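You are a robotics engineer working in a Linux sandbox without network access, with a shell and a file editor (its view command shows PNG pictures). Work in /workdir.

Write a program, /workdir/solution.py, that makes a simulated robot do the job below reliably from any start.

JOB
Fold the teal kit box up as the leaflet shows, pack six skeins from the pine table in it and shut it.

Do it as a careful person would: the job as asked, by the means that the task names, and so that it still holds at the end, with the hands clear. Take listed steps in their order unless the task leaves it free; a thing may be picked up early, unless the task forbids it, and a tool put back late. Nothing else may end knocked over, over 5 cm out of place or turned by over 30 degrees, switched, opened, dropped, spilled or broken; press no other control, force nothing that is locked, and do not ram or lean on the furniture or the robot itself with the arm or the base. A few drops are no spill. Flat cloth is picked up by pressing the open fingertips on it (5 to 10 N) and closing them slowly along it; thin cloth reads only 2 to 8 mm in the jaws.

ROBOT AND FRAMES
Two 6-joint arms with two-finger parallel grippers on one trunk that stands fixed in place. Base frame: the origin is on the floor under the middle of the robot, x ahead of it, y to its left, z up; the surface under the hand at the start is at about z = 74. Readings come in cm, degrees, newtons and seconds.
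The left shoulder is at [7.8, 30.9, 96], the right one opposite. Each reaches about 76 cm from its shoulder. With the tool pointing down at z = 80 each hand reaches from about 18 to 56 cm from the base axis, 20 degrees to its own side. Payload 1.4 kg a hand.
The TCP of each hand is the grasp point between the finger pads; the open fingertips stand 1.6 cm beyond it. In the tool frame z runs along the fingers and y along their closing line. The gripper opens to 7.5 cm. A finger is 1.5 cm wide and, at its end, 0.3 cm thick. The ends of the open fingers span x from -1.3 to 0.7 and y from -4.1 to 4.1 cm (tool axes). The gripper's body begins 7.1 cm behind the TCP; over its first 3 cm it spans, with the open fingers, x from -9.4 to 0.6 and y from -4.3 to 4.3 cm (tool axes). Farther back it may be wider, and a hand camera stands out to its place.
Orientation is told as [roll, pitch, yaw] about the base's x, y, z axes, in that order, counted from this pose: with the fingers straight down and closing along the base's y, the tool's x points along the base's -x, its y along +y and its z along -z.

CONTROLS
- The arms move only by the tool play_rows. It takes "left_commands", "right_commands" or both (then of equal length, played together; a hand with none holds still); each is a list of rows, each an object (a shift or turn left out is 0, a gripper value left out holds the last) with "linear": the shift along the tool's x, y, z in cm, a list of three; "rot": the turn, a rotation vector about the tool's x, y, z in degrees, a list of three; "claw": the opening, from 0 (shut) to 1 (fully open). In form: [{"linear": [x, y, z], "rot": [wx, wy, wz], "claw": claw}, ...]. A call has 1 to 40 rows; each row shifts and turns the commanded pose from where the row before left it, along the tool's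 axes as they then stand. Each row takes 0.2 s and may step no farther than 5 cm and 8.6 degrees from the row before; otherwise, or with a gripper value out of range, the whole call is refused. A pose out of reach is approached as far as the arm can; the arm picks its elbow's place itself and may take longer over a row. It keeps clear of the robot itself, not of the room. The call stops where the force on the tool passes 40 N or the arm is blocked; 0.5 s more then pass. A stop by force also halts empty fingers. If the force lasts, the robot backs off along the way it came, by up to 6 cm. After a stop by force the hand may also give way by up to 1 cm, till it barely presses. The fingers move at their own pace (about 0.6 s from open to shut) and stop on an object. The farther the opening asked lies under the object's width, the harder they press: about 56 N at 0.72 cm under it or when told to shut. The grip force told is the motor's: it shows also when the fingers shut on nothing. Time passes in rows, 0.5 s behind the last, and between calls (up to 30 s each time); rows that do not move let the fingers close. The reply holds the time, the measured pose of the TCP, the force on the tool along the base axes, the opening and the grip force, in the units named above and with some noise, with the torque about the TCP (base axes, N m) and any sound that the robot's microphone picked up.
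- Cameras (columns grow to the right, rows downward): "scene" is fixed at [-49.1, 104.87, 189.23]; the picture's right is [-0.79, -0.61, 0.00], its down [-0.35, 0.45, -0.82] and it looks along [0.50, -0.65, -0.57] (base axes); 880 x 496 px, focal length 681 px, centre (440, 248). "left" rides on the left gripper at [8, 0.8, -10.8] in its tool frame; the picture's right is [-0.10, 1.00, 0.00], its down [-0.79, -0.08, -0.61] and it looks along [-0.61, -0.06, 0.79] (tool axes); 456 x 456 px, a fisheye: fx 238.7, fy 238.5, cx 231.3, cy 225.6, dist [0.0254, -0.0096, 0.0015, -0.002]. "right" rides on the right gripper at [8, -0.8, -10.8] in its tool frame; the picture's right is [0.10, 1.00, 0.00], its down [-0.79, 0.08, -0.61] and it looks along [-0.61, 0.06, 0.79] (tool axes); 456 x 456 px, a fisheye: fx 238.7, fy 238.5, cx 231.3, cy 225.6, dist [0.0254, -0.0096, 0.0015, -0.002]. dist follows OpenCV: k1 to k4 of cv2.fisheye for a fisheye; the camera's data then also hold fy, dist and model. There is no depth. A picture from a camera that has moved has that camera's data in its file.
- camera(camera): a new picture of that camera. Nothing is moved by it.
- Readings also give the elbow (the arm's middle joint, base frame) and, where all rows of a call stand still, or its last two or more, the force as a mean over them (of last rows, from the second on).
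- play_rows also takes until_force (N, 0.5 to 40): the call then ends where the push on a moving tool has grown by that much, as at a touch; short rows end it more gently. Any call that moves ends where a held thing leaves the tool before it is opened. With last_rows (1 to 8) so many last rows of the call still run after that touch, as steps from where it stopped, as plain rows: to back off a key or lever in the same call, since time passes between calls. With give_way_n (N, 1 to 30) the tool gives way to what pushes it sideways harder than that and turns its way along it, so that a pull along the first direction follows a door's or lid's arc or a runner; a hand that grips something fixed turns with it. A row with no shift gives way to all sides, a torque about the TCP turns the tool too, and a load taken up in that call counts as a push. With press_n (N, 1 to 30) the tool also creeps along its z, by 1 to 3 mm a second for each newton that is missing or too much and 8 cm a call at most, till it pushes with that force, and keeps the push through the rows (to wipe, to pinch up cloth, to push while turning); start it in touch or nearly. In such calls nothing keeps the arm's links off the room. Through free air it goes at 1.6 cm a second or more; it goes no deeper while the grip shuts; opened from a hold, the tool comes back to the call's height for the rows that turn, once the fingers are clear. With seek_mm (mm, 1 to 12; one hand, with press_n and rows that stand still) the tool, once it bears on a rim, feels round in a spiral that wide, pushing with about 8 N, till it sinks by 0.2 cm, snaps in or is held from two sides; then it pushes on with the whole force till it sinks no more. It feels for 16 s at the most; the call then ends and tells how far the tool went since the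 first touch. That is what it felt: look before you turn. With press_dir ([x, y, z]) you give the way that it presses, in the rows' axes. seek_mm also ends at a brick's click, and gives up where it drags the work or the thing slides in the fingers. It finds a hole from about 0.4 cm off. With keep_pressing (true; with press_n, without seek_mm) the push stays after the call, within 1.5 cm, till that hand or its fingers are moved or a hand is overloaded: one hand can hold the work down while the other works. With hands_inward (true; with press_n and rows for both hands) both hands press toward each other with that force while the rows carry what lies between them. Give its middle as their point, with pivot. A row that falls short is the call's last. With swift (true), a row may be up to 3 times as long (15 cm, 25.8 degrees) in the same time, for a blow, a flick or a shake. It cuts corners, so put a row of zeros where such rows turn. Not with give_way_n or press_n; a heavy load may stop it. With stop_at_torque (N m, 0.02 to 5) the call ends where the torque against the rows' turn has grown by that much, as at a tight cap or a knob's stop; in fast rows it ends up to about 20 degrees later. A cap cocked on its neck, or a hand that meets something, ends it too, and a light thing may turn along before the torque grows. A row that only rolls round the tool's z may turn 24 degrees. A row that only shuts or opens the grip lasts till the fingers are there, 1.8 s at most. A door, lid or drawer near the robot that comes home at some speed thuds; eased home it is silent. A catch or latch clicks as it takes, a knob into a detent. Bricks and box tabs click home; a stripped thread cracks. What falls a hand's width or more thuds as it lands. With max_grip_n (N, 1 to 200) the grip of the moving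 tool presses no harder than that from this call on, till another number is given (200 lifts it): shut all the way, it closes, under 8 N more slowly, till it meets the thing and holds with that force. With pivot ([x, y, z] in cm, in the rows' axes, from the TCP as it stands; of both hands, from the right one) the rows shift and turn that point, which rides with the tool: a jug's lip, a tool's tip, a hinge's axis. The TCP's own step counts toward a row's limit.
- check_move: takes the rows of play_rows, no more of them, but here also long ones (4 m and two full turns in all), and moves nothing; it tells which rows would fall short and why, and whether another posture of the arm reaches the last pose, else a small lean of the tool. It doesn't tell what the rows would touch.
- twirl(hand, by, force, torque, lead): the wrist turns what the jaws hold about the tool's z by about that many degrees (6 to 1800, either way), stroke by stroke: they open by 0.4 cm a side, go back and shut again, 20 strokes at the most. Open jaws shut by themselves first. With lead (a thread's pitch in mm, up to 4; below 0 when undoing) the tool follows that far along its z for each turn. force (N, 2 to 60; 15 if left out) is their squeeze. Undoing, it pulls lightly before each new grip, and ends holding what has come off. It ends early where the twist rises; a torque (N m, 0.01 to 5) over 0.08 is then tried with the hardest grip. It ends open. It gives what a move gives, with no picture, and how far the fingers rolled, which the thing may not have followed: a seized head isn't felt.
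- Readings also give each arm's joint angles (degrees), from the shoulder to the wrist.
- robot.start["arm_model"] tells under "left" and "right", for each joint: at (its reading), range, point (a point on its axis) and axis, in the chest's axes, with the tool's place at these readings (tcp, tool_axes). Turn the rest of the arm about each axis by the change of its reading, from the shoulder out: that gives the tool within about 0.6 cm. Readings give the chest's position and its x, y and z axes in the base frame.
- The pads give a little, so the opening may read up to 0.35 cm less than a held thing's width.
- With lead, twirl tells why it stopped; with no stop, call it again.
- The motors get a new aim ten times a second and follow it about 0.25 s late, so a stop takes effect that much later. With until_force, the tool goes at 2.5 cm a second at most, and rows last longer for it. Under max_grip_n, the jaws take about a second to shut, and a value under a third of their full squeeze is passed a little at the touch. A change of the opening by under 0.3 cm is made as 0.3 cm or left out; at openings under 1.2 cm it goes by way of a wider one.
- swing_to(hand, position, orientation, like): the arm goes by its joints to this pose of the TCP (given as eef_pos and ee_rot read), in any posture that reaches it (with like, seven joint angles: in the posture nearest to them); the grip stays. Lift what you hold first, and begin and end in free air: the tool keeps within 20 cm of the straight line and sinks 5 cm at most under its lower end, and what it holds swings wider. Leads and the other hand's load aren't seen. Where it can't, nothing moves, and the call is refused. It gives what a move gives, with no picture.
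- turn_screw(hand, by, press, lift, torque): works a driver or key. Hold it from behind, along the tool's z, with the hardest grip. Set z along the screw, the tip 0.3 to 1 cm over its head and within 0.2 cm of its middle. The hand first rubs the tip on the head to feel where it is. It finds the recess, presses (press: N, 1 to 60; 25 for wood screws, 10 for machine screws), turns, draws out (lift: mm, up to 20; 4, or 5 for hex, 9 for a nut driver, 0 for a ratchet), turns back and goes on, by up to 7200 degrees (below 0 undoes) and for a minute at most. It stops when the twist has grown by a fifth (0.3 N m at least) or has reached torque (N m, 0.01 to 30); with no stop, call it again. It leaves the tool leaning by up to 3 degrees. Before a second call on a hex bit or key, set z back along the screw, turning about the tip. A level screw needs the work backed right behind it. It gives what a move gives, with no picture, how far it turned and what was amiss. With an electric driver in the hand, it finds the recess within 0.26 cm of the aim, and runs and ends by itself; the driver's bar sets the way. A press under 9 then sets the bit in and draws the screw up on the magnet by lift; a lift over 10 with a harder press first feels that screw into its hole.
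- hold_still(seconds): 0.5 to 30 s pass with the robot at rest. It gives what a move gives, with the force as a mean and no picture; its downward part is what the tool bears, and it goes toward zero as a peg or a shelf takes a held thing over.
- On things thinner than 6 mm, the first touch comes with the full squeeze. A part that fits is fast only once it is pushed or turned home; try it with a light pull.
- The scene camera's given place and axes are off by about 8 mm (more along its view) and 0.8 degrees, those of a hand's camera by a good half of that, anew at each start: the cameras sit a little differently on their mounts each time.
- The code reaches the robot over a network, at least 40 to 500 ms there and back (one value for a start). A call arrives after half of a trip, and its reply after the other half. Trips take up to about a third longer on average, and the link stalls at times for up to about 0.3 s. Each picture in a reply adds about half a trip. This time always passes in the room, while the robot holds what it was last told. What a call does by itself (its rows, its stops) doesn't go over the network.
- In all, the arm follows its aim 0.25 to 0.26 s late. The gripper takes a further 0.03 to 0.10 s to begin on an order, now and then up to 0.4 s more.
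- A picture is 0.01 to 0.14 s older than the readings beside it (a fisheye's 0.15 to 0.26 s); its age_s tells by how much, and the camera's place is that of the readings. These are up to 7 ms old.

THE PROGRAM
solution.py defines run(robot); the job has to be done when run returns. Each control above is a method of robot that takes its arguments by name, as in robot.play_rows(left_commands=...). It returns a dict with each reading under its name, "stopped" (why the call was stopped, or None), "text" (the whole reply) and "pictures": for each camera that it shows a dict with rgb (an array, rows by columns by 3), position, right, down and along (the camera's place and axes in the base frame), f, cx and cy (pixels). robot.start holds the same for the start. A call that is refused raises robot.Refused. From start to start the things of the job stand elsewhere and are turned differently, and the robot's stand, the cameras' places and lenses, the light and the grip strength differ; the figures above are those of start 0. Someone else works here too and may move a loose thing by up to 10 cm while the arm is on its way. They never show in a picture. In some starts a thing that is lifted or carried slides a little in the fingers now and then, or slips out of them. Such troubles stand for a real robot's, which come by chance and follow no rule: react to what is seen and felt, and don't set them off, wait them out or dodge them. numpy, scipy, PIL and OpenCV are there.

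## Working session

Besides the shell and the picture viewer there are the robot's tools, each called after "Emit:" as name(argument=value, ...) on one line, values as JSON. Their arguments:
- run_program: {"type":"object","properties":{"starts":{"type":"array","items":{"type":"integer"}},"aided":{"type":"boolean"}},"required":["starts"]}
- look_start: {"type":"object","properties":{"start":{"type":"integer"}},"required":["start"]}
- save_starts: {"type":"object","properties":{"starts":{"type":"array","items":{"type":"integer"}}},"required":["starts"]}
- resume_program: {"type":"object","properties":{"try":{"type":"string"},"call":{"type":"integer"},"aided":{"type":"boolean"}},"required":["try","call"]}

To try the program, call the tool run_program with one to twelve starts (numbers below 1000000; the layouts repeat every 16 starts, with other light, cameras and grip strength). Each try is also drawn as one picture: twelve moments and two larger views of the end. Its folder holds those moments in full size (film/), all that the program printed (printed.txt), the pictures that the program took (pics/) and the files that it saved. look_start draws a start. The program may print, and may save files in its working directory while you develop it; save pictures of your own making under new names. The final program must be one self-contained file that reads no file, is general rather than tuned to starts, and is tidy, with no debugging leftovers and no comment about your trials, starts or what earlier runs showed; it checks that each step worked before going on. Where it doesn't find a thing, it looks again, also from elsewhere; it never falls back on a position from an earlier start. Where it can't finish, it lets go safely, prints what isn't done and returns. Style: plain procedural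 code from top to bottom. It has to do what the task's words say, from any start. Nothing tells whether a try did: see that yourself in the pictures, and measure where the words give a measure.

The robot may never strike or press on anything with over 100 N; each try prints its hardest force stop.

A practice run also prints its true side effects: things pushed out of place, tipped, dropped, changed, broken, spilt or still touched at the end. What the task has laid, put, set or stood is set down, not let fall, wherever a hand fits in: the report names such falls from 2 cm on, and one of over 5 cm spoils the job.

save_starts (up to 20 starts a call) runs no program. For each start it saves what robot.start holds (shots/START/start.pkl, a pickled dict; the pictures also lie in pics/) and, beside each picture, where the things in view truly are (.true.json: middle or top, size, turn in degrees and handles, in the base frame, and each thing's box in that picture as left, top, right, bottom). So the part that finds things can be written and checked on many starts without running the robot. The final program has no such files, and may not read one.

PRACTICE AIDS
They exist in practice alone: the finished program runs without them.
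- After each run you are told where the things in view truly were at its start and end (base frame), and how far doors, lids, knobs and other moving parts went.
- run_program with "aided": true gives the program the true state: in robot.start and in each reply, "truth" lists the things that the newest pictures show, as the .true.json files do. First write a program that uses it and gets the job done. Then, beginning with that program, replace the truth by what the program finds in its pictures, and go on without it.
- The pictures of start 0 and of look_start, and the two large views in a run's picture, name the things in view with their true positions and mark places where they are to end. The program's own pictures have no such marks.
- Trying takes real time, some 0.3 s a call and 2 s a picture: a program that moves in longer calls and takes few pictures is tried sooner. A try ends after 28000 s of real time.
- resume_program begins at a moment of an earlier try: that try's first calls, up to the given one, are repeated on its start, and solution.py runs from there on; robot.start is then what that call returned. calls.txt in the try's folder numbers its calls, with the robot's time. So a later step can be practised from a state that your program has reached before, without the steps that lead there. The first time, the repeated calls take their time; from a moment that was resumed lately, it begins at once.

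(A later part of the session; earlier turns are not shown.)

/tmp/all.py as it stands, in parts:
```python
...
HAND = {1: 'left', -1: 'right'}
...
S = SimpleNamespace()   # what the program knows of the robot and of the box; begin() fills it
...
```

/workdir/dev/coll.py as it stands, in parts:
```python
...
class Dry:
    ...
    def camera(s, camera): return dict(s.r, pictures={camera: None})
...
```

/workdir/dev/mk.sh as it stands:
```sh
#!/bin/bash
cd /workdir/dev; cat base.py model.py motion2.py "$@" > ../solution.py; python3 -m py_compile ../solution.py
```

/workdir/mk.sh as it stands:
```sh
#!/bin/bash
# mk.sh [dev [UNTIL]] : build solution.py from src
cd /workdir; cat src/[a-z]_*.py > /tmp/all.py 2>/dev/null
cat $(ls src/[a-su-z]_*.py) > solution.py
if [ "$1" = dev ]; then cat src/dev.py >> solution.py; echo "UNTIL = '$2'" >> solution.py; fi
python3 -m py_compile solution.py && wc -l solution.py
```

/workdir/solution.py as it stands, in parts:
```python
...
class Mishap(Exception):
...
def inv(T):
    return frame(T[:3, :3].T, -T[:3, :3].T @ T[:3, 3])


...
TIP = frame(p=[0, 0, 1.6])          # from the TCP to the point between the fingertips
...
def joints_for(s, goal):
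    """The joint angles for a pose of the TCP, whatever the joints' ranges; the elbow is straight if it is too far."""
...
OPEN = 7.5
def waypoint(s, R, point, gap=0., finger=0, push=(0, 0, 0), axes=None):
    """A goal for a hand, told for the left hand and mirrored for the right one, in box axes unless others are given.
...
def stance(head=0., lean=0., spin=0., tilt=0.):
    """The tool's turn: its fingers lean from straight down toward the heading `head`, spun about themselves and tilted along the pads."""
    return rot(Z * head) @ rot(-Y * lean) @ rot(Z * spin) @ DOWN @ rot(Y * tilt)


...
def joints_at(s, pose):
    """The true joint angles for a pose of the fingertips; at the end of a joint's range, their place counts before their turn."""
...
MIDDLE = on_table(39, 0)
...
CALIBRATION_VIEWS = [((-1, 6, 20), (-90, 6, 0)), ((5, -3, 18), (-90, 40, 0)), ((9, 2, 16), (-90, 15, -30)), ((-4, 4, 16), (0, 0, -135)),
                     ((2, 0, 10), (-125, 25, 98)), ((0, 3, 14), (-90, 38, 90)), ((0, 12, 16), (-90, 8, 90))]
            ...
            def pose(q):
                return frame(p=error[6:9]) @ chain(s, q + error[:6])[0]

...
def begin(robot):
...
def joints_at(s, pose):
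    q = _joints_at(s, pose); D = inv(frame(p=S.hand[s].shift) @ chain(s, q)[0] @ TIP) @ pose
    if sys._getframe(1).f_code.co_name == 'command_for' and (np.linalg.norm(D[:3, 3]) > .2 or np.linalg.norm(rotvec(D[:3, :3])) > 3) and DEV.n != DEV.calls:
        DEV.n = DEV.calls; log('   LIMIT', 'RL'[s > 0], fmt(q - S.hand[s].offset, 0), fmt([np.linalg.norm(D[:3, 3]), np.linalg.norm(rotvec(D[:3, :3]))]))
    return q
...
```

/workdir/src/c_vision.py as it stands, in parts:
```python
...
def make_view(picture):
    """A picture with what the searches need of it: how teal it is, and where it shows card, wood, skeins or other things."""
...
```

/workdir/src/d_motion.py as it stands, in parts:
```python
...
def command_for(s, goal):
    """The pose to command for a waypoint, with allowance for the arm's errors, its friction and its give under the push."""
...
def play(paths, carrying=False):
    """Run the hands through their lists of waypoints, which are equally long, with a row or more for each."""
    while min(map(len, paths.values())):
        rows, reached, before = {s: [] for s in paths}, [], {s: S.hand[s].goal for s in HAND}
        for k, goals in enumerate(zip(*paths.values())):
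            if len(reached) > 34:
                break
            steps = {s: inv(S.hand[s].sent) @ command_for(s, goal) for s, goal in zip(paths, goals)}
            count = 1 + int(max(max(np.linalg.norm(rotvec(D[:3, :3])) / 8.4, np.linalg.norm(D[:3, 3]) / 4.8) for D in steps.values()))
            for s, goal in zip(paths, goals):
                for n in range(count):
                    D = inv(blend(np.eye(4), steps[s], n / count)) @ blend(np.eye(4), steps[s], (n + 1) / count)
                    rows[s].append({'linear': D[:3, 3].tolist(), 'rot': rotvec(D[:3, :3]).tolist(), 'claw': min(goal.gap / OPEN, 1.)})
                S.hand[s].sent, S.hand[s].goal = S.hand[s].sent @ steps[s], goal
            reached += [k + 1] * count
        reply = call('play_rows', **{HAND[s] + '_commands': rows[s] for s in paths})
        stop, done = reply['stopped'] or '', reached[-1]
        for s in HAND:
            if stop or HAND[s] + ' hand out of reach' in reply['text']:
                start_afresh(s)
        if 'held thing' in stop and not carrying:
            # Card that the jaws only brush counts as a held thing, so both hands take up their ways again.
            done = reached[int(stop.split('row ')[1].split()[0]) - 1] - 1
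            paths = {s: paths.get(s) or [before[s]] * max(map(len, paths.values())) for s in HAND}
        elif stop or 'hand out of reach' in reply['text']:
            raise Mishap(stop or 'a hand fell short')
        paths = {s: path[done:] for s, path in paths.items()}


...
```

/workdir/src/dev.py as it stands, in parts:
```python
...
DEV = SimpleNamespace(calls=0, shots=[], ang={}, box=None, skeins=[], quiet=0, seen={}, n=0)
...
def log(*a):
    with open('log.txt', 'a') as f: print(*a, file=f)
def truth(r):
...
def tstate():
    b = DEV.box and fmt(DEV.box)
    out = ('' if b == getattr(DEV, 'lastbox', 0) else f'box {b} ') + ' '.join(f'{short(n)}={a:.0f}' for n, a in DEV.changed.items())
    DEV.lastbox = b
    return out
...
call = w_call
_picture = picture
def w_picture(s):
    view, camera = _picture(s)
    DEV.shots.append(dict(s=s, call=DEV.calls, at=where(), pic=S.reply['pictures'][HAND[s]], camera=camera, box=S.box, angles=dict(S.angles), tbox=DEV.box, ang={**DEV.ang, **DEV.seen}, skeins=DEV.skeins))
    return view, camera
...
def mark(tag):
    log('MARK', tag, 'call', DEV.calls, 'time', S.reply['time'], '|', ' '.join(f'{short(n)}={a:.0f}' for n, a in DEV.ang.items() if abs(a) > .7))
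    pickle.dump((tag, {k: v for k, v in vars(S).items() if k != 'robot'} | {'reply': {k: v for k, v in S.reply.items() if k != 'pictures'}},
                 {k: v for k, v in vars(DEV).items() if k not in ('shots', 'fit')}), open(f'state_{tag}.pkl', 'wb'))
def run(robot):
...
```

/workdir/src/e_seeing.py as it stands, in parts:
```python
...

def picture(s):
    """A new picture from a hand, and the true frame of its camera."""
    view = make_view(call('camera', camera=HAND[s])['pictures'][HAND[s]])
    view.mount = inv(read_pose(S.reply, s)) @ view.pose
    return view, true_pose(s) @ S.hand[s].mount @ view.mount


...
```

```bash
cd /workdir && python3 - <<'E'
import re
p='src/e_seeing.py'; t=open(p).read()
t=t.replace("view = make_view(call('camera', camera=HAND[s])['pictures'][HAND[s]])","view = make_view(photo(s))")
t=t.replace('''def picture(s):
''','''def photo(s):
    return S.robot.camera(camera=HAND[s])['pictures'][HAND[s]]


def picture(s):
''')
open(p,'w').write(t)
p='src/dev.py'; t=open(p).read()
t=t.replace('''_picture = picture
''','''def photo(s):
    r = S.robot.camera(camera=HAND[s]); DEV.calls += 1; truth(r); DEV.pic = r['pictures'][HAND[s]]
    if DEV.changed: log(DEV.calls, 'camera |', tstate())
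    return DEV.pic
_picture = picture
''').replace("pic=S.reply['pictures'][HAND[s]]","pic=DEV.pic").replace("if k not in ('shots', 'fit')","if k not in ('shots', 'fit', 'pic')")
open(p,'w').write(t)
E
./mk.sh dev; cat dev/f2.py dev/f4.py dev/e7.py dev/e8.py
```

```text
1201 solution.py

def lift_front(s, y=3):
    H = [HAND[s]]
    t = lambda x, z, f=(0, 0), lean=8, gap=7.5: mat(s, [x, y, z], 0, lean, -90, gap, -1, [f[0], 0, f[1]], np.interp(z, [4, 8], [0, -10]))
    go(s, [t(-13, 8), t(-14, 2.5), t(-17.6, 1.5)]); shot(H[0], 'edge')
    go(s, [t(-17.4, -.3, (0, -4)), t(-16.6, -.3, (2, -4)), t(-16.6, -.3, (8, -2))], speed=5); say('edge', H)
    def w(a, n, u=3):
        return t(-6.9 - 9.6 * cosd(a), 9.6 * sind(a) - .3, (n * cosd(a) + u * sind(a), u * cosd(a) - n * sind(a)), gap=np.interp(a, [30, 60], [7.5, 3]))
    for a, n, u in ((12, 8, 1.5), (25, 8, 2.5), (40, 8, 2.5), (55, 7, 2.5), (70, 6, 2.5), (90, 5, 2.5)):
        go(s, [w(a - 7, n, u), w(a, n, u)], speed=8); say(a, H)
    shot(H[0], 'up')
    wait(4)
    go(s, [w(75, 0, 0), t(-13, 8, gap=3), t(-13, 13, gap=3)]); say('free', H)

def roll_front(s, y=3):
    H = [HAND[s]]
    t = lambda x, z, f=(0, 0), gap=4.5, lean=0: mat(s, [x, y, z], 0, lean, -90, gap, 1, [f[0], 0, f[1]], -10)
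    go(s, [t(-14.3, 11, gap=0), t(-14.3, 5.5, gap=0)])
    go(s, [t(-12, 6.6, (1.5, 0), 0), t(-9.5, 7.8, (2, 0), 2), t(-7, 8.2, (2, 0), 4.5)], speed=8); say('push', H)
    w = lambda a, u=4.5, gap=4.5, r=3.7: t(-6.7 + r * sind(a), 4.8 + r * cosd(a), (u * cosd(a), -u * sind(a)), gap)
    for a in (20, 45, 70, 90):
        go(s, [w(a - 10), w(a)], speed=6); say(a, H)
    shot(H[0], 'flat'); shot(HAND[-s], 'flat'); mark('half')
    go(s, t(-3.1, 3.6, (0, -4), 4.6), speed=6); say('down', H)
    go(s, t(-3.6, 2.4, (0, -4), 3.6), speed=6); say('down', H); shot(H[0], 'down')
    go(s, t(-4.0, 1.3, (0, -2), 3.1), speed=6); say('down', H)
    go(s, [t(-5.0, 1.3, (0, 0), 2.1), t(-6.5, 1.3, (0, 0), 0)], speed=3, max_grip_n=40); wait(2); say('shut', H); shot(H[0], 'shut')
    go(s, t(-5.0, 1.3, (0, 0), 3.1), speed=3); wait(1); say('open', H)
    go(s, t(-5.0, 12, (0, 0), 3.1)); say('free', H); shot(H[0], 'free')

def grip(s, gap, force=200):
    S['r'] = S['robot'].play_rows(**{HAND[s] + '_commands': [{'claw': gap / 7.5}]}, max_grip_n=force); truth(S['r']); S['calls'] += 1
    S['aim'][HAND[s]] = dict(S['aim'][HAND[s]], gap=gap)

def turned(w, axis, deg, about, push=None):
    B = S['box']; R = rot(axis, deg); c = np.array(about, float)
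    return dict(w, T=B @ frame(R, c - R @ c) @ inv(B) @ w['T'], push=w['push'] if push is None else B[:3, :3] @ np.array(push, float))

def tip_forward(s, top=45):
    H = [HAND[s]]
    w = lambda z, gap: mat(s, [1, 9.85, z], 0, 0, 0, gap, tilt=20)
    go(s, [w(8, 4), w(1.8, 4)]); grip(s, 0); say('pinch', H)
    p = w(1.8, 0)
    for a in np.linspace(0, top, 4)[1:]:
        go(s, [turned(p, [0, 1, 0], -b, [-6.9, 0, 0], [0, 0, -min(b / 3, 6)]) for b in (a - 8, a)], speed=8); say(a, H)
    wait(5); say('top', H); shot(HAND[-s]); shot('scene')
    go(s, [turned(p, [0, 1, 0], -b, [-6.9, 0, 0]) for b in np.linspace(top, 0, 6)], speed=8); say('back', H)
    grip(s, 4); go(s, w(8, 4)); say('free', H); shot(HAND[-s])

def push_front(s, y=3):
    H = [HAND[s]]
    t = lambda x, z, f=(0, 0), lean=8, gap=3: mat(s, [x, y, z], 0, lean, -90, gap, -1, [f[0], 0, f[1]], np.interp(z, [2, 6], [0, -10]))
    def w(a, n, u=3, r=9.6):
        return t(-6.9 - r * cosd(a), r * sind(a) - 2, (n * cosd(a) + u * sind(a), u * cosd(a) - n * sind(a)))
    go(s, [t(-16.4, 6, lean=4), t(-16.4, 2.3, lean=4)])
    for a, n, u in ((30, 3, 1), (45, 3, 2.5), (60, 2, 2.5), (75, 1, 2.5), (90, 0, 3)):
        go(s, [w(a - 7, n, u), w(a, n, u)], speed=8); say(a, H)
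    wait(4); shot(H[0], 'up')
    go(s, [w(75, 0, 0), t(-13, 8), t(-12, 13)]); say('free', H)

def crease_rim(s, y=2, top=118):
    H = [HAND[s]]
    def w(front, way, gap=0., f=(0, 0), r=3.2):
        return mat(s, [-6.9 - 4.7 * cosd(front) - r * cosd(way), y, .13 + 4.7 * sind(front) + r * sind(way)], 0, 90 - way, -90, gap, 0, [f[0], 0, f[1]])
    t = lambda x, z: mat(s, [x, y, z], 0, 0, -90, 7.5, -1)
    go(s, [t(-14.3, 12), t(-14.3, 6.2)]); go(s, [t(-13, 6.2), w(65, 85, 3)], speed=6); grip(s, 0); say('pinch', H)
    go(s, [w(55, 90, 0, (0, -3)), w(35, 95, 0, (0, -5))], speed=8); say('', H)
    go(s, [w(8, 100, 0, (0, -6)), w(5, top, 0, (0, -6))], speed=8); say('', H); wait(5); shot(HAND[-s])
    go(s, [w(25, top), w(55, 115)], speed=8); say('', H)
    grip(s, 4); go(s, [w(55, 110, 4, r=5), mat(s, [-9, y, 11], 0, 0, -90, 4)]); say('free', H); shot(HAND[-s])

def roll_front(s, y=3):
    H = [HAND[s]]
    t = lambda x, z, f=(0, 0), gap=4.5, lean=0: mat(s, [x, y, z], 0, lean, -90, gap, 1, [f[0], 0, f[1]], -10)
    def w(front, way, u, gap=4.5, r=3.9):
        return t(-6.9 - 4.7 * cosd(front) - r * cosd(way) - .3 * sind(way), .13 + 4.7 * sind(front) + r * sind(way) - .1 * cosd(way), (u * sind(way), u * cosd(way)), gap)
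    go(s, [t(-12, 11, gap=2), t(-12, 7, gap=2)])
    for a in ((55, 115, 1), (70, 138, 2), (82, 160, 3), (86, 180, 3.5)):
        go(s, w(*a), speed=6); say(a, H)
    shot(H[0], 'flat'); shot(HAND[-s], 'flat'); mark('half')
    go(s, t(-3.1, 3.6, (0, -4), 4.3), speed=6); say('down', H)
    go(s, t(-3.6, 2.4, (0, -4), 3.5), speed=6); say('down', H); shot(H[0], 'down')
    go(s, t(-4.0, 1.3, (0, -2), 3.1), speed=6); say('down', H)
    go(s, [t(-5.0, 1.3, (0, 0), 2.1), t(-6.3, 1.3, (0, 0), .7)], speed=3); grip(s, 0); wait(2); say('shut', H); shot(H[0], 'shut')
    go(s, t(-5.0, 1.3, (0, 0), 3.1), speed=3); wait(1); say('open', H)
    go(s, t(-5.0, 12, (0, 0), 3.1)); say('free', H); shot(H[0], 'free')

def lift_front(s, y=3):
    H = [HAND[s]]
    a0 = S['ang'].get('front', 21)
    t = lambda x, z, f=(0, 0), lean=0, gap=3: mat(s, [x, y, z], 0, lean, -90, gap, -1, [f[0], 0, f[1]], np.interp(z, [2, 6], [0, -10]))
    e = lambda a, n, u, r=9.85: t(-6.9 - r * cosd(a), r * sind(a) - 1.7, (n, u))
    go(s, [t(-17.4, 6), t(-17.4, 9.85 * sind(a0) - 1.7)])
    go(s, [e(a0, 0, 0), e(a0 + 2, 3, 2)], speed=5); say('edge', H)
    for a, n, u in ((35, 3, 3), (50, 3, 2), (65, 3, 1), (80, 3, 0), (92, 3, 0)):
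        go(s, [e(a - 7, n, u), e(a, n, u)], speed=8); say(a, H)
    wait(4)
    go(s, [e(70, 0, 0), t(-14.3, 7)]); say('free', H)

def roll_virgin(s, y=3):
    H = [HAND[s]]
    t = lambda x, z, f=(0, 0), gap=4.5, lean=0, finger=1: mat(s, [x, y, z], 0, lean, -90, gap, finger, [f[0], 0, f[1]], -10)
    w = lambda a, n, u, gap=0., r=3.9: t(-6.9 + r * sind(a) - .3 * cosd(a), 4.83 + r * cosd(a) + .1 * sind(a), (n * cosd(a) - u * sind(a), -n * sind(a) - u * cosd(a)), gap)
    go(s, [t(-14.3, 10, gap=3, finger=-1), t(-14.3, 10, gap=0), t(-14.3, 10, gap=0), t(-14.3, 6.1, gap=0)])
    go(s, [t(-12.4, 6.6, gap=0), t(-10, 8.1, (1.5, 0), 0), w(0, 2.5, 0)], speed=8); say('up', H)
    for a, n, u, g in ((20, 6, 2, 0), (45, 6, 2, 2), (70, 6, 1, 4.3), (90, 6, 0, 4.6)):
        go(s, w(a, n, u, g), speed=6); say(a, H)
    shot(H[0], 'flat'); mark('half')
    go(s, t(-7.3, 3.6, (0, -6), 4.1, 0, -1), speed=6); say('down', H)
    go(s, t(-7.3, 2.6, (0, -6), 3.8, 0, -1), speed=6); say('down', H)
    go(s, t(-7.25, 1.6, (0, -4), 3.4, 0, -1), speed=6); say('down', H); shot(H[0], 'down')
    go(s, t(-7.25, 1.3, (0, -2), 2.5, 0, -1), speed=6); say('down', H)
    go(s, [t(-7.1, 1.3, (0, 0), 1.2, 0, -1)], speed=3); say('down', H); grip(s, 0); wait(2); say('shut', H); shot(H[0], 'shut'); mark('shut')
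    go(s, t(-5.0, 1.3, (0, 0), 3.1), speed=3); wait(1); say('open', H)
    go(s, t(-5.0, 12, (0, 0), 3.1)); say('free', H); shot(H[0], 'free')

def run(robot):
    begin(robot)
    hold(1, 0, 4); fold_side(-1); unhold(1); park(1)
    hold(-1, 0, 3); fold_side(1); shot('left'); unhold(-1); rebox(); mark('sides')
    hold(-1, 4.5, 4, 15); fold_ear(1, -1, 149); unhold(-1); park(-1)
    hold(1, 4.5, 4, 15); fold_ear(-1, -1, 152); shot('right'); unhold(1); park(-1); rebox(); mark('ears')
    tip_forward(1); rebox(); mark('tipped')
    hold(1, 4, 4.4, 30, -130, 28, 98)
    lift_front(-1, 4); mark('front')
    roll_virgin(-1, 4); mark('rolled')

def run(robot):
    begin(robot)
    s = -1; H = ['right']; y = 5.5
    t = lambda x, z, f=(0, 0), gap=0., lean=0, finger=0: mat(s, [x, y, z], 0, lean, -90, gap, finger, [f[0], 0, f[1]], -10)
    go(s, t(-6.55, 2.2, (0, 4)), speed=3); wait(1); say('lift', H); mark('lifted')
    for f in (5, 12, 20):
        go(s, t(-6.55, 2.0, (0, -f)), speed=3); say(f, H)
    grip(s, 0, 15); say('light', H)
    go(s, t(-6.55, 1.8, (0, -20)), speed=3); wait(1); say('push', H)
    go(s, t(-6.55, 1.8), speed=3)
    go(s, t(-6.55, 1.8, gap=3), speed=3); wait(1); say('open', H)
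    go(s, t(-6.55, 10, gap=3)); say('free', H); shot('right'); shot('left'); mark('locked')
```

Emit:
run_program(starts=[0], aided=true)

```text
start 0: the program ran to its end; ended at 12 s after 7 calls; force stops 0; side effects: none; picture: runs/056_start0/film.png
truly, at the start (base frame, cm): teal kit box middle [45.6, -8.0, 74.1], turned -67.0 degrees; skein middle [35.0, -28.5, 75.3], turned -88.0 degrees; teal kit box inside top [45.8, -8.0, 74.3], turned -67.0 degrees; skein middle [45.0, 17.9, 75.3], turned 171.0 degrees; skein middle [42.3, -30.1, 75.3], turned -27.0 degrees; skein middle [53.2, 16.0, 75.3], turned -110.0 degrees; skein middle [52.6, -27.5, 75.3], turned 31.0 degrees; skein middle [67.1, 16.0, 75.3], turned -102.0 degrees; leaf pair middle [37.5, 42.2, 79.5], turned 0.0 degrees; leaf pair middle [37.5, 47.4, 79.5], turned 0.0 degrees; leaf pair middle [37.5, 37.0, 79.5], turned 0.0 degrees; leaf pair middle [37.5, 52.6, 79.5], turned 0.0 degrees; leaf stand middle [37.5, 42.2, 75.5], turned -90.0 degrees; leaf pair middle [37.5, 31.8, 79.5], turned 0.0 degrees; white planter middle [49.5, 54.5, 76.7], turned -90.0 degrees; long flipper middle [34.2, -68.0, 74.9], turned -94.0 degrees
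truly, at the end (base frame, cm): teal kit box middle [45.6, -8.0, 74.1], turned -67.0 degrees; skein middle [35.0, -28.5, 75.3], turned -88.0 degrees; teal kit box inside top [45.8, -8.0, 74.3], turned -67.0 degrees; skein middle [45.0, 17.9, 75.3], turned 171.0 degrees; skein middle [42.3, -30.1, 75.3], turned -27.0 degrees; skein middle [53.2, 16.0, 75.3], turned -110.0 degrees; skein middle [52.6, -27.5, 75.3], turned 31.0 degrees; skein middle [67.1, 16.0, 75.3], turned -102.0 degrees; teal kit box left side middle [41.0, 3.0, 74.1], turned to 0.0 degrees (shut 90.0, open 0.0); teal kit box left front ear middle [32.3, -0.6, 74.1], turned to -0.0 degrees (shut 90.0, open 0.0); teal kit box left back ear middle [49.5, 6.6, 74.1], turned to 0.0 degrees (shut 90.0, open 0.0); teal kit box front wall middle [37.1, -11.6, 74.1], turned to -0.0 degrees (shut 90.0, open 0.0); teal kit box back wall middle [54.2, -4.5, 74.1], turned to -0.0 degrees (shut 90.0, open 0.0); teal kit box right front ear middle [41.5, -22.8, 74.1], turned to -0.0 degrees (shut 90.0, open 0.0); teal kit box wall top middle [34.6, -12.7, 74.1], turned to -0.0 degrees (shut 90.0, open 0.0); teal kit box inner wall middle [32.2, -13.7, 74.1], turned to -0.0 degrees (shut 90.0, open 0.0)
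truly, parts that move: teal kit box left side turns from 90 (shut) to 0 (open) degrees: 0 at the start, 0 to 0 on the way, 0 at the end; teal kit box right front ear turns from 90 (shut) to 0 (open) degrees: -0 at the start, -0 to -0 on the way, -0 at the end; teal kit box inner wall turns from 90 (shut) to 0 (open) degrees: -0 at the start, -0 to -0 on the way, -0 at the end; teal kit box wall top turns from 90 (shut) to 0 (open) degrees: -0 at the start, -0 to -0 on the way, -0 at the end; teal kit box front wall turns from 90 (shut) to 0 (open) degrees: -0 at the start, -0 to -0 on the way, -0 at the end; teal kit box left front ear turns from 90 (shut) to 0 (open) degrees: -0 at the start, -0 to -0 on the way, -0 at the end; teal kit box left back ear turns from 90 (shut) to 0 (open) degrees: 0 at the start, 0 to 0 on the way, 0 at the end; teal kit box right side turns from 90 (shut) to 0 (open) degrees: 0 at the start, 0 to 0 on the way, 0 at the end
GAVE UP Refused('the rows must be a list of 1 to 40 entries')
```

```bash
cd /workdir && cat runs/056_start0/log.txt; cat runs/056_start0/calls.txt | cut -c1-200
```

```text
1 travel:559<home:601 L -7.12,27.15,19.09 e-0.1,0.1,0.1 F0,-0,2 o7.5 | box 45.6,-8.0,74.1,23.0,0.0 
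2 travel:559<home:601 R -6.86,26.61,18.86 e0.1,-0.4,-0.1 F-0,0,-0 o7.5 | 
3 travel:559<calibrate:678 L -0.91,6.03,19.86 e0.1,0.0,-0.1 F-0,-0,0 o7.5 | 
5 travel:559<calibrate:678 L 0.30,5.72,16.23 e-0.7,2.3,-1.8 F23,63,99 o7.5 | 
GAVE UP Refused('the rows must be a list of 1 to 40 entries')
1 2.1 s play_rows
2 4.4 s play_rows
3 7.2 s play_rows
4 7.5 s camera
5 10.7 s play_rows
6 11.0 s camera
```

```bash
cd /workdir && cat dev/e12.py; grep -n "def mat" -A14 dev/*.py | head -60; grep -n "TEXT" runs/054_start0/log.txt | head; python3 - <<'E'
import pickle,sys
import numpy as np
np.set_printoptions(precision=1,suppress=True,linewidth=200)
exec(open('solution.py').read().split('# ================================================================== DEV')[0])
class R: start=pickle.load(open('shots/0/start.pkl','rb'))
begin(R)
print(S.arm[1].range)
for point,turn in CALIBRATION_VIEWS:
    w=waypoint(1,stance(*turn),point,OPEN,axes=MIDDLE)
    print(joints_for(1,w.pose@inv(TIP)),joints_at(1,w.pose))
E
```

```text
POSES = [([-1, 6, 20], -90, 6, 0), ([-5, 2, 16], -90, 10, 0), ([0, 12, 16], -90, 8, 90), ([0, 3, 14], -90, 38, 90), ([-4, 4, 16], 0, 0, -135),
         ([-4, 4, 15], 0, 0, -40), ([8, 4, 14], 0, 15, 20), ([9, 2, 16], -90, 15, -30), ([5, -3, 18], -90, 40, 0), ([5, 2, 20], -30, 20, -25),
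         ([-8, -3, 12], 0, 10, -90), ([2, 0, 10], -125, 25, 98), ([0, -4, 10], -90, 45, 0), ([-1, 6, 20], -90, 6, 0)]
def run(robot):
    begin(robot)
    S['off'] = {h: np.zeros(6) for h in HANDS}; resync()
    S['box'] = frame(p=[39, 0, 74]); S['tbox0'] = S.get('tbox')
    home = lambda s: mat(s, [-9, 28, 21], -90, 0, 60, 7.5)
    move(home(1), home(-1), speed=25)
    for s in (1, -1):
        for p, head, lean, spin in POSES:
            go(s, mat(s, p, head, lean, spin, 7.5), speed=25); shot(HAND[s])
            if not S.get('dry'): S['shots'][-1].update(slack=S['slack'][HAND[s]].copy(), q=S['q'][HAND[s]].copy())
        go(s, home(s), speed=25)
    shot('scene')
dev/f1.py:6:def mat(s, p, head=0., lean=0., spin=0., gap=0., finger=0, push=(0, 0, 0), tilt=0.):
dev/f1.py-7-    """As at(), told for the left hand and mirrored for the right."""
dev/f1.py-8-    m = np.array([1, s, 1])
dev/f1.py-9-    return at(np.array(p) * m, head * s, lean, spin * s, gap, finger * s, np.array(push) * m, tilt=tilt)
dev/f1.py-10-def park(s): go(s, mat(s, [-4, 22, 16], -90, 10, 90, 7.5))
dev/f1.py-11-def hold(s, x, y, force=22, head=-90, lean=30, spin=90, brace=(0, 0)):
dev/f1.py-12-    w = lambda z, f=0, k=0: mat(s, [x, y, z], head, lean, spin, push=(k * brace[0], k * brace[1], -f))
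dev/f1.py-13-    go(s, w(10)); go(s, [w(1), w(-.2, 3), w(-.2, force), w(-.2, force, 1)], speed=8)
dev/f1.py-14-    S['hold' + HAND[s]] = [w(-.2), w(10)]
dev/f1.py-15-def unhold(s): go(s, S['hold' + HAND[s]])
dev/f1.py-16-
dev/f1.py-17-def fold_side(s, top=160):
dev/f1.py-18-    H = [HAND[s]]
dev/f1.py-19-    t = lambda p, lean, f=(0, 0, 0): mat(s, p, -90, lean, 90, 7.5, 1, f)
dev/f1.py-20-    arc = lambda a, r=4.7: np.array([0, 9.65 + r * cosd(a), r * sind(a)])
[[-148.  173.]
 [ -88.  118.]
 [   2.  175.]
 [ -88.   88.]
 [   2.  178.]
 [-118.  118.]]
[ 39.6  31.6  68.7  75.8  85.4 -50.2] [ 39.6  31.6  68.7  75.8  85.4 -50.2]
[ 33.   34.8  73.8  46.8  57.4 -49.7] [ 33.   34.8  73.8  46.8  57.4 -49.7]
[ 34.1  48.8  49.2  73.4  77.6 -85. ] [ 34.1  48.8  49.2  73.4  77.6 -85. ]
[ 48.3  27.1  85.5  67.4  90.  -86.7] [ 48.3  27.1  85.5  67.4  90.  -86.7]
[30.7 62.5 42.5 77.  65.1  3.3] [30.7 62.5 42.5 77.  65.1  3.3]
[22.9 29.7 96.2 37.3 55.5 28.2] [22.9 29.7 96.2 37.3 55.5 28.2]
[22.5 29.7 82.  65.2 82.6 22.7] [22.5 29.7 82.  65.2 82.6 22.7]grep: runs/054_start0/log.txt: No such file or directory
```

```bash
cd /workdir && python3 - <<'E'
p='src/d_motion.py'; t=open(p).read()
t=t.replace("""            steps = {s: inv(S.hand[s].sent) @ command_for(s, goal) for s, goal in zip(paths, goals)}
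""","""            commands = {s: command_for(s, goal) for s, goal in zip(paths, goals)}
            steps = {s: inv(S.hand[s].sent) @ commands[s] for s in paths}
""").replace("S.hand[s].sent @ steps[s], goal","commands[s], goal")
open(p,'w').write(t)
E
./mk.sh dev; cat dev/f5.py dev/f6.py
```

```text
1202 solution.py

MIR = np.diag([1., -1., 1.])
def on(s, name, angles, p, way, face=1, gap=0., off=0., finger=0, push=(0, 0, 0)):
    """Left-hand waypoint (mirrored for s=-1): tip at blank point p of a panel, fingers pointing along `way` in its plane."""
    F = panel_frames(angles)[name]
    z = np.array([cosd(way), sind(way), 0]); y = np.array([0, 0, face])
    R = F[:3, :3] @ np.array([np.cross(y, z), y, z]).T
    q = apply(F, [p[0], p[1], CARD / 2 + off])
    M = MIR if s < 0 else np.eye(3)
    return at(M @ q, R=M @ R @ M, gap=gap, finger=finger * s, push=M @ np.array(push, float))

def reach(s, ws):
    h = HAND[s]; arm = S['arm'][h]; q = None; out = []
    for w in ws:
        q, e = ik(arm, w['T'] @ frame(p=-TIP), q)
        lim = np.minimum(q - arm['range'][:, 0], arm['range'][:, 1] - q)
        X = spheres(h, q, w['gap']); Y = X[X[:, 4] > 0]
        plat = (np.linalg.norm(np.maximum(np.abs(X[:, :3] - [0, 0, 87.5]) - [15, 38, 2.5], 0), axis=1) - X[:, 3]).min()
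        print('  q', q.round(), 'err %.1f lim %.0f j%d tab %.1f plat %.1f' % (e, lim.min(), lim.argmin() + 1, (Y[:, 2] - Y[:, 3] - TABLE).min(), plat))
        out.append((q, w['gap']))
    return out
def apart(s, A, B):
    print('  apart', [('%.1f' % v[0], v[1]) for v in [clearance({HAND[s]: a[0], HAND[-s]: b[0]}, {HAND[s]: a[1], HAND[-s]: b[1]})['hands'] for a in A for b in B]])

def grab_front(s, y=7, lean=30, to=None):
    w = lambda z, gap, f=0: mat(s, [-6.5, y, z], -90, lean, 0, gap, 0, (0, 0, -f))
    go(s, [w(10, 4), w(2.7, 4)]); go(s, w(2.7, 1.2), speed=5); grip(s, 0, 25)
    if to: S['box'] = frame(Rz(to[2]), [to[0], to[1], 74]); go(s, w(2.7, 0, 0), speed=5)
    go(s, w(2.7, 0, 4)); say('grab', [HAND[s]])
    S['hold' + HAND[s]] = [w(2.7, 0), w(2.7, 4), w(2.7, 4), w(11, 4)]

def back_ear(s, top=150):
    H = [HAND[s]]; n = 'bear' + 'RL'[s > 0]
    def w(a, gap=0., z=2.5):
        d = np.array([cosd(a), -sind(a), 0])
        return mat(s, np.array([6.55, 9.75, z]) + 3.2 * d, 0, 0, -a, gap)
    a0 = -21
    go(s, [w(a0, 5, 9), w(a0, 5)]); say('down', H)
    go(s, w(a0, .6), speed=5); grip(s, 0); say('pinch', H)
    go(s, [w(a) for a in np.linspace(a0, top, 12)], speed=8); wait(6); say('top', H)
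    go(s, [w(a) for a in np.linspace(top, top * .58, 5)], speed=8)
    go(s, [w(top * .58, 3), w(top * .58, 3, 9)], speed=10); say('free', H)

def tip_back(s, to, top=62, t0=-38):
    H = [HAND[s]]
    w = lambda z, gap: mat(s, [2.5 - (z - 2.2) * sind(-t0), 9.75, 2.2 + (z - 2.2) * cosd(t0)], 0, 0, 0, gap, tilt=t0)
    go(s, [w(9, 4), w(2.2, 4)]); go(s, w(2.2, .6), speed=5); grip(s, 0); say('pinch', H)
    B0 = S['box']; B1 = frame(Rz(to[2]), [to[0], to[1], 74]); ws = []
    for b in np.linspace(0, top, 9):
        S['box'] = blend(B0, B1, min(1, b / 40))
        ws.append(turned(w(2.2, 0), [0, 1, 0], b, [6.9, 0, 0], [0, 0, -min(b / 3, 5)]))
    go(s, ws, speed=8); say('top', H); wait(5); say('top', H); shot(HAND[-s]); shot('scene')
    go(s, [turned(w(2.2, 0), [0, 1, 0], b, [6.9, 0, 0]) for b in np.linspace(top, 33, 4)], speed=8); say('33', H)
    return w

def tip_back(s, to, top=62, t0=-38):
    H = [HAND[s]]
    w = lambda z, gap: mat(s, [2.5 - (z - 2.2) * sind(-t0), 9.75, 2.2 + (z - 2.2) * cosd(t0)], 0, 0, 0, gap, tilt=t0)
    go(s, [mat(s, [2, 9.75, 10], gap=4, tilt=t0), w(5.5, 4), w(2.2, 4)]); go(s, w(2.2, .6), speed=5); grip(s, 0); say('pinch', H)
    B0 = S['box']; B1 = frame(Rz(to[2]), [to[0], to[1], 74]); ws = []
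    for b in np.linspace(0, top, 9):
        S['box'] = blend(B0, B1, min(1, b / 40))
        ws.append(turned(w(2.2, 0), [0, 1, 0], b, [6.9, 0, 0], [0, 0, -min(b / 3, 5)]))
    go(s, ws, speed=8); say('top', H); wait(5); say('top', H); shot(HAND[-s]); shot('scene')
    ws = []
    for b in np.linspace(top, 0, 9):
        S['box'] = blend(B0, B1, min(1, b / 40))
        ws.append(turned(w(2.2, 0), [0, 1, 0], b, [6.9, 0, 0]))
    go(s, ws, speed=8); say('down', H)
    grip(s, 4); go(s, [w(5.5, 4), mat(s, [2, 9.75, 10], gap=4, tilt=t0)]); say('free', H); shot(HAND[-s])

def raise_lid(s, a0=34):
    H = [HAND[s]]
    t = lambda x, z, f=(0, 0), gap=7.5: mat(s, [x, 11.8, z], -90, 45, 0, gap, 1, [f[0], 0, f[1]])
    e = lambda a, n, u, gap=7.5: t(6.9 + 16.2 * cosd(a), 16.2 * sind(a) - 2.2, (-n, u), gap)
    x = 6.9 + 16.4 * cosd(a0) + 1.3
    go(s, [t(x, 16), t(x, 16.2 * sind(a0) - 2.2)]); shot(H[0], 'behind')
    go(s, [e(a0, 0, 0), e(a0 + 2, 2, 1.5)], speed=5); say('edge', H)
    for a, n, u in [v for v in ((35, 2, 2), (45, 2, 1.5), (60, 2, 1), (75, 2, 0), (92, 2, 0)) if v[0] > a0 + 8]:
        go(s, [e(a - 7, n, u), e(a, n, u)], speed=8); say(a, H)
    wait(5); say('up', H); shot(H[0], 'up')

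def twist_wing(s, top=115):
    H = [HAND[s]]
    w = lambda b, a, gap=0.: on(s, 'wingL', dict(back=b, wingL=a), (20.7, 12.2), -130, -1, gap)
    go(s, w(90, 0, .8), speed=5); grip(s, 0); say('pinch', H)
    go(s, [w(np.interp(a, [0, 50, 90, 120], [90, 75, 75, 85]), a) for a in np.linspace(0, top, 9)], speed=8); wait(5); say('top', H); shot('scene')
    go(s, [w(np.interp(a, [0, 50, 90, 120], [65, 65, 75, 85]), a) for a in np.linspace(top, top * .58, 4)], speed=8); say('rest', H)

def let_wing(s, top=105, b=55):
    H = [HAND[s]]; a = top * .58
    w = lambda b, gap=0., p=(20.7, 12.2): on(s, 'wingL', dict(back=b, wingL=a), p, -130, -1, gap)
    go(s, w(b), speed=8); go(s, [w(b, 2.5), w(b, 2.5, (23.5, 16))], speed=8); say('free', H)

def nip_wing(s, b0, gap=1.5):
    H = [HAND[s]]
    def w(b, y, d, g):
        q = on(s, 'lid', dict(back=b), (20.3, y), -130, -1, g, d, -1)
        if b < 72:
            R = on(s, 'lid', dict(back=72), (20.3, y), -130, -1)['T'][:3, :3]
            p = apply(q['T'], [0, q['y'], 0]); q['T'] = frame(R, p) @ frame(p=[0, -q['y'], 0])
        return q
    go(s, [w(b0, 17, 4, 5), w(b0, 13.5, 2.2, 5)]); shot(H[0], 'before')
    go(s, w(b0, 9.3, 2.2, 5), speed=5); say('90', H)
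    go(s, w(b0 + 5, 8.3, 2.2, 3.2), speed=5); say('', H)
    go(s, w(70, 7.5, 2.2, 2.6), speed=5); say('', H)
    go(s, w(70, 5.2, 2.2, 2.4), speed=5); say('', H)
    go(s, w(70, 5.2, gap - .13, gap), speed=3); wait(5); say('nip', H); shot(H[0], 'nip')
    go(s, w(60, 5.2, 4.6, 6), speed=5); say('open', H)
    go(s, w(55, 14, 4.6, 7), speed=8); say('free', H); shot(H[0], 'after')

def nip_wing(s, b0=44, last=1.5):
    H = [HAND[s]]
    def w(edge, z, dl, gap, lean=0):
        """edge: (x, y) of the far finger's straight edge."""
        c = np.array(edge) + .7 * np.array([sind(dl), cosd(dl)])
        return mat(s, [c[0], c[1], z], 0, lean, 90 - dl, gap, -1)
    def k(th, dl, a=1.1, X=7.0):
        L = np.array([-3.8 * cosd(th), 3.8 * sind(th)]) + a * np.array([cosd(dl), sind(dl)])
        gap = (L[1] + .25) / cosd(dl)
        return w([X, 9.3 - L[0] - gap * sind(dl)], 13.8, dl, gap)
    x, z = 6.9 + 21.3 * cosd(b0) + 1.5, 21.3 * sind(b0)
    go(s, [w([x - 8, 8], z + 6, 50, 7.5, 15), w([x, 7], z + 2, 50, 7.5, 15), w([x + .7, 7], z - 2.2, 50, 7.5, 15)]); shot(H[0], 'behind')
    go(s, [w([17, 7], 14.5, 50, 7.5, 8), w([12, 7], 14.5, 50, 7.5), w([7, 7], 13.8, 50, 7.5)], speed=10); say('up', H); shot(H[0], 'up')
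    for th, dl in ((62, 50), (80, 48), (100, 42), (120, 32), (140, 22), (152, 14)):
        go(s, k(th, dl), speed=5); say(th, H)
    go(s, w([7, 4.7], 13.8, 10, last), speed=3); wait(5); say('nip', H); shot(H[0], 'nip')
    go(s, [k(140, 22), k(120, 32), k(100, 42), w([7, 7], 13.8, 50, 7.5)], speed=8); say('open', H)
    go(s, [w([12, 7], 14.5, 50, 7.5), w([17, 7], 15.5, 50, 7.5, 8), w([x - 2, 7], z + 3, 50, 7.5, 15), w([x - 8, 8], z + 7, 50, 7.5, 15)], speed=10); say('free', H); shot(H[0], 'after')

def twist_flap(s, top=130, b0=44, way=-165, y=5.5):
    H = [HAND[s]]
    w = lambda b, a, gap=0., x=26., off=0., finger=0: on(s, 'flap', dict(back=b, flap=a), (x, y), way, -1, gap, off, finger)
    t = lambda x, z, lean: turned(mat(s, [x, y, z], -90, 180 + way, 0, 5, 1), [0, 1, 0], -lean, [x, 0, z])
    x, z = 6.9 + 21.3 * cosd(b0) + 1.5, 21.3 * sind(b0)
    go(s, [t(x - 6, z + 6, 10), t(x, z + 2, 10), t(x + .5, z - 2.2, 10)]); shot(H[0], 'behind')
    go(s, [t(17, 16, 5), t(12, 18, 0), t(7.2, 19.1, 0)], speed=10); say('up', H)
    go(s, w(90, 0, .8), speed=5); grip(s, 0); say('pinch', H)
    b = lambda a: np.interp(a, [0, 40, top], [90, 65, 38])
    go(s, [w(b(a), a) for a in np.linspace(0, top, 10)], speed=8); wait(5); say('top', H); shot('scene')
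    go(s, [w(44, a) for a in np.linspace(top, top * .58, 5)], speed=8); say('rest', H)
    go(s, [w(44, top * .58, 3), w(44, top * .58, 3, 32)], speed=8); say('free', H); shot(H[0])

def near(angles, tag=''):
    if not S.get('dry'): return
    from scipy.spatial import cKDTree
    tree = cKDTree(apply(S['box'], panel_points(dict(dict(sideL=90, sideR=90, front=90, rim=90, inner=90, fearL=90, fearR=90, bearL=90, bearR=90), **angles))))
    for h in HANDS:
        X = spheres(h, S['q'][h], S['aim'][h]['gap']); X = X[X[:, 4] > 0]
        d = tree.query(X[:, :3])[0] - X[:, 3]
        print('near', tag, h, round(d.min(), 1), PART[int(X[d.argmin(), 4])])

def nip_wing(s, b0=44, last=1.6):
    H = [HAND[s]]
    def w(edge, z, dl, gap, lean=0, f=0):
        c = np.array(edge) + .7 * np.array([sind(dl), cosd(dl)])
        return mat(s, [c[0], c[1], z], 0, lean, 90 - dl, gap, -1, [0, -f, 0])
    def k(u, d, dl, f=0):
        gap = (d + .25) / cosd(dl)
        return w([7, 9.3 - u - gap * sind(dl)], 13.8, dl, gap, 0, f)
    x, z = 6.9 + 21.3 * cosd(b0) + 1.5, 21.3 * sind(b0)
    go(s, [w([x - 8, 8], z + 6, 55, 7.5, 15), w([x, 7], z + 2, 55, 7.5, 15), w([x + .7, 7], z - 2.2, 55, 7.5, 15)])
    go(s, [w([17, 7], 14.5, 55, 7.5, 8), w([12, 7], 14.5, 55, 7.5), w([7, 7.4], 13.8, 58, 7.5)], speed=10); say('up', H)
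    go(s, k(-2.6, 2.4, 58), speed=5); say('beside', H); shot(H[0], 'beside')
    for u, d, dl, f in ((0, 2.4, 50, 1), (2, 2.4, 40, 2), (4, 2.4, 28, 2), (4.8, 2.3, 18, 2)):
        go(s, k(u, d, dl, f), speed=5); say(u, H)
    go(s, k(4.8, last - .25, 8, 1), speed=3); wait(5); say('nip', H); shot(H[0], 'nip')
    go(s, k(4, 4.5, 12), speed=8); say('open', H)
    go(s, [k(1.5, 5.5, 35), w([7, 7], 13.8, 50, 7.5)], speed=8); say('open', H)
    go(s, [w([12, 7], 14.5, 50, 7.5), w([17, 7], 15.5, 50, 7.5, 8), w([x - 2, 7], z + 3, 50, 7.5, 15), w([x - 8, 8], z + 7, 50, 7.5, 15)], speed=10); say('free', H)

def nip_flap(s, b0=44, y=4.5, last=.6):
    H = [HAND[s]]
    def k(D, lean, u, gap, f=0):
        """Far fingertip on the lid's back, u below the flap's crease; fingers leaning back by lean."""
        b = min(D - 5, 88); F = panel_frames(dict(back=b, lid=D - b))['lid']
        p = apply(F, [24.4 - u, y, 0])
        return turned(mat(s, p, -90, 25, 0, gap, 1), [0, 1, 0], lean, p, f * np.array([-cosd(D), 0, -sind(D)]))
    t = lambda x, z, lean: turned(mat(s, [x, y, z], -90, 25, 0, 7.5, 1), [0, 1, 0], -lean, [x, 0, z])
    x, z = 6.9 + 17.5 * cosd(b0) + 1.5, 17.5 * sind(b0)
    go(s, [t(x - 4, z + 9, 5), t(x, z + 5, 5), t(x + .3, z - 1.8, 5)]); shot(H[0], 'behind')
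    go(s, [k(b0 + 6, -5, 2.2, 7.5), k(70, 0, 1.8, 7.5), k(90, 10, 1.4, 7.5), k(104, 24, 1.1, 7.5)], speed=10); say('up', H); near(dict(back=88, lid=20, flap=80, wingL=93, wingR=93)); shot(H[0], 'up')
    go(s, k(104, 24, 1.1, 3.5), speed=5); say('over', H); shot(H[0], 'over')
    for a in ((102, 17, 2, 3.1, 1), (97, 8, 3, 2.8, 2), (92, 4, 4, 2.7, 2), (90, 3, 5, 2.6, 2)):
        go(s, k(*a), speed=5); say(a, H)
    go(s, k(90, 0, 5, last, 1), speed=3); wait(5); say('nip', H); shot(H[0], 'nip')
    go(s, k(90, 0, 4, 7.5), speed=8); say('open', H)
    go(s, [k(70, 0, 2.5, 7.5), k(b0 + 6, -5, 2.2, 7.5), t(x + 1, z, 5), t(x, z + 9, 5)], speed=10); say('free', H); shot(H[0], 'after')
```

Emit:
run_program(starts=[0], aided=true)

```text
start 0: the program ran to its end; ended at 84 s after 51 calls; force stops 0; side effects: kit cake0 is still touched; picture: runs/057_start0/film.png
truly, at the start (base frame, cm): teal kit box middle [45.6, -8.0, 74.1], turned -67.0 degrees; skein middle [35.0, -28.5, 75.3], turned -88.0 degrees; teal kit box inside top [45.8, -8.0, 74.3], turned -67.0 degrees; skein middle [45.0, 17.9, 75.3], turned 171.0 degrees; skein middle [42.3, -30.1, 75.3], turned -27.0 degrees; skein middle [53.2, 16.0, 75.3], turned -110.0 degrees; skein middle [52.6, -27.5, 75.3], turned 31.0 degrees; skein middle [67.1, 16.0, 75.3], turned -102.0 degrees; leaf pair middle [37.5, 42.2, 79.5], turned 0.0 degrees; leaf pair middle [37.5, 47.4, 79.5], turned 0.0 degrees; leaf pair middle [37.5, 37.0, 79.5], turned 0.0 degrees; leaf pair middle [37.5, 52.6, 79.5], turned 0.0 degrees; leaf stand middle [37.5, 42.2, 75.5], turned -90.0 degrees; leaf pair middle [37.5, 31.8, 79.5], turned 0.0 degrees; white planter middle [49.5, 54.5, 76.7], turned -90.0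 degrees; long flipper middle [34.2, -68.0, 74.9], turned -94.0 degrees
truly, at the end (base frame, cm): teal kit box middle [45.6, -8.0, 74.1], turned -67.0 degrees; skein middle [28.3, 19.8, 76.9], turned 172.0 degrees; teal kit box inside top [45.8, -8.0, 74.3], turned -67.0 degrees; skein middle [53.2, 16.0, 75.3], turned -110.0 degrees; skein middle [42.3, -30.1, 75.3], turned -27.0 degrees; skein middle [52.6, -27.5, 75.3], turned 31.0 degrees; skein middle [67.1, 16.0, 75.3], turned -102.0 degrees; skein middle [35.0, -28.5, 75.3], turned -88.0 degrees; leaf pair middle [37.5, 31.8, 79.5], turned 0.0 degrees; leaf pair middle [37.5, 37.0, 79.5], turned 0.0 degrees; teal kit box left front ear middle [32.3, -0.6, 74.1], turned to -0.0 degrees (shut 90.0, open 0.0); teal kit box left side middle [41.0, 3.0, 74.1], turned to 0.0 degrees (shut 90.0, open 0.0); teal kit box right front ear middle [41.5, -22.8, 74.1], turned to -0.0 degrees (shut 90.0, open 0.0); leaf pair middle [37.5, 42.2, 79.5], turned 0.0 degrees; leaf stand middle [37.5, 42.2, 75.5], turned -90.0 degrees; teal kit box inner wall middle [32.2, -13.7, 74.1], turned to -0.0 degrees (shut 90.0, open 0.0)
truly, parts that move: teal kit box left side turns from 90 (shut) to 0 (open) degrees: 0 at the start, 0 to 0 on the way, 0 at the end; teal kit box right front ear turns from 90 (shut) to 0 (open) degrees: -0 at the start, -0 to -0 on the way, -0 at the end; teal kit box inner wall turns from 90 (shut) to 0 (open) degrees: -0 at the start, -0 to -0 on the way, -0 at the end; teal kit box wall top turns from 90 (shut) to 0 (open) degrees: -0 at the start, -0 to -0 on the way, -0 at the end; teal kit box front wall turns from 90 (shut) to 0 (open) degrees: -0 at the start, -0 to -0 on the way, -0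 at the end; teal kit box left front ear turns from 90 (shut) to 0 (open) degrees: -0 at the start, -0 to -0 on the way, -0 at the end; teal kit box left back ear turns from 90 (shut) to 0 (open) degrees: 0 at the start, 0 to 0 on the way, 0 at the end; teal kit box right side turns from 90 (shut) to 0 (open) degrees: 0 at the start, 0 to 0 on the way, 0 at the end
GAVE UP Mishap('a hand fell short')
```

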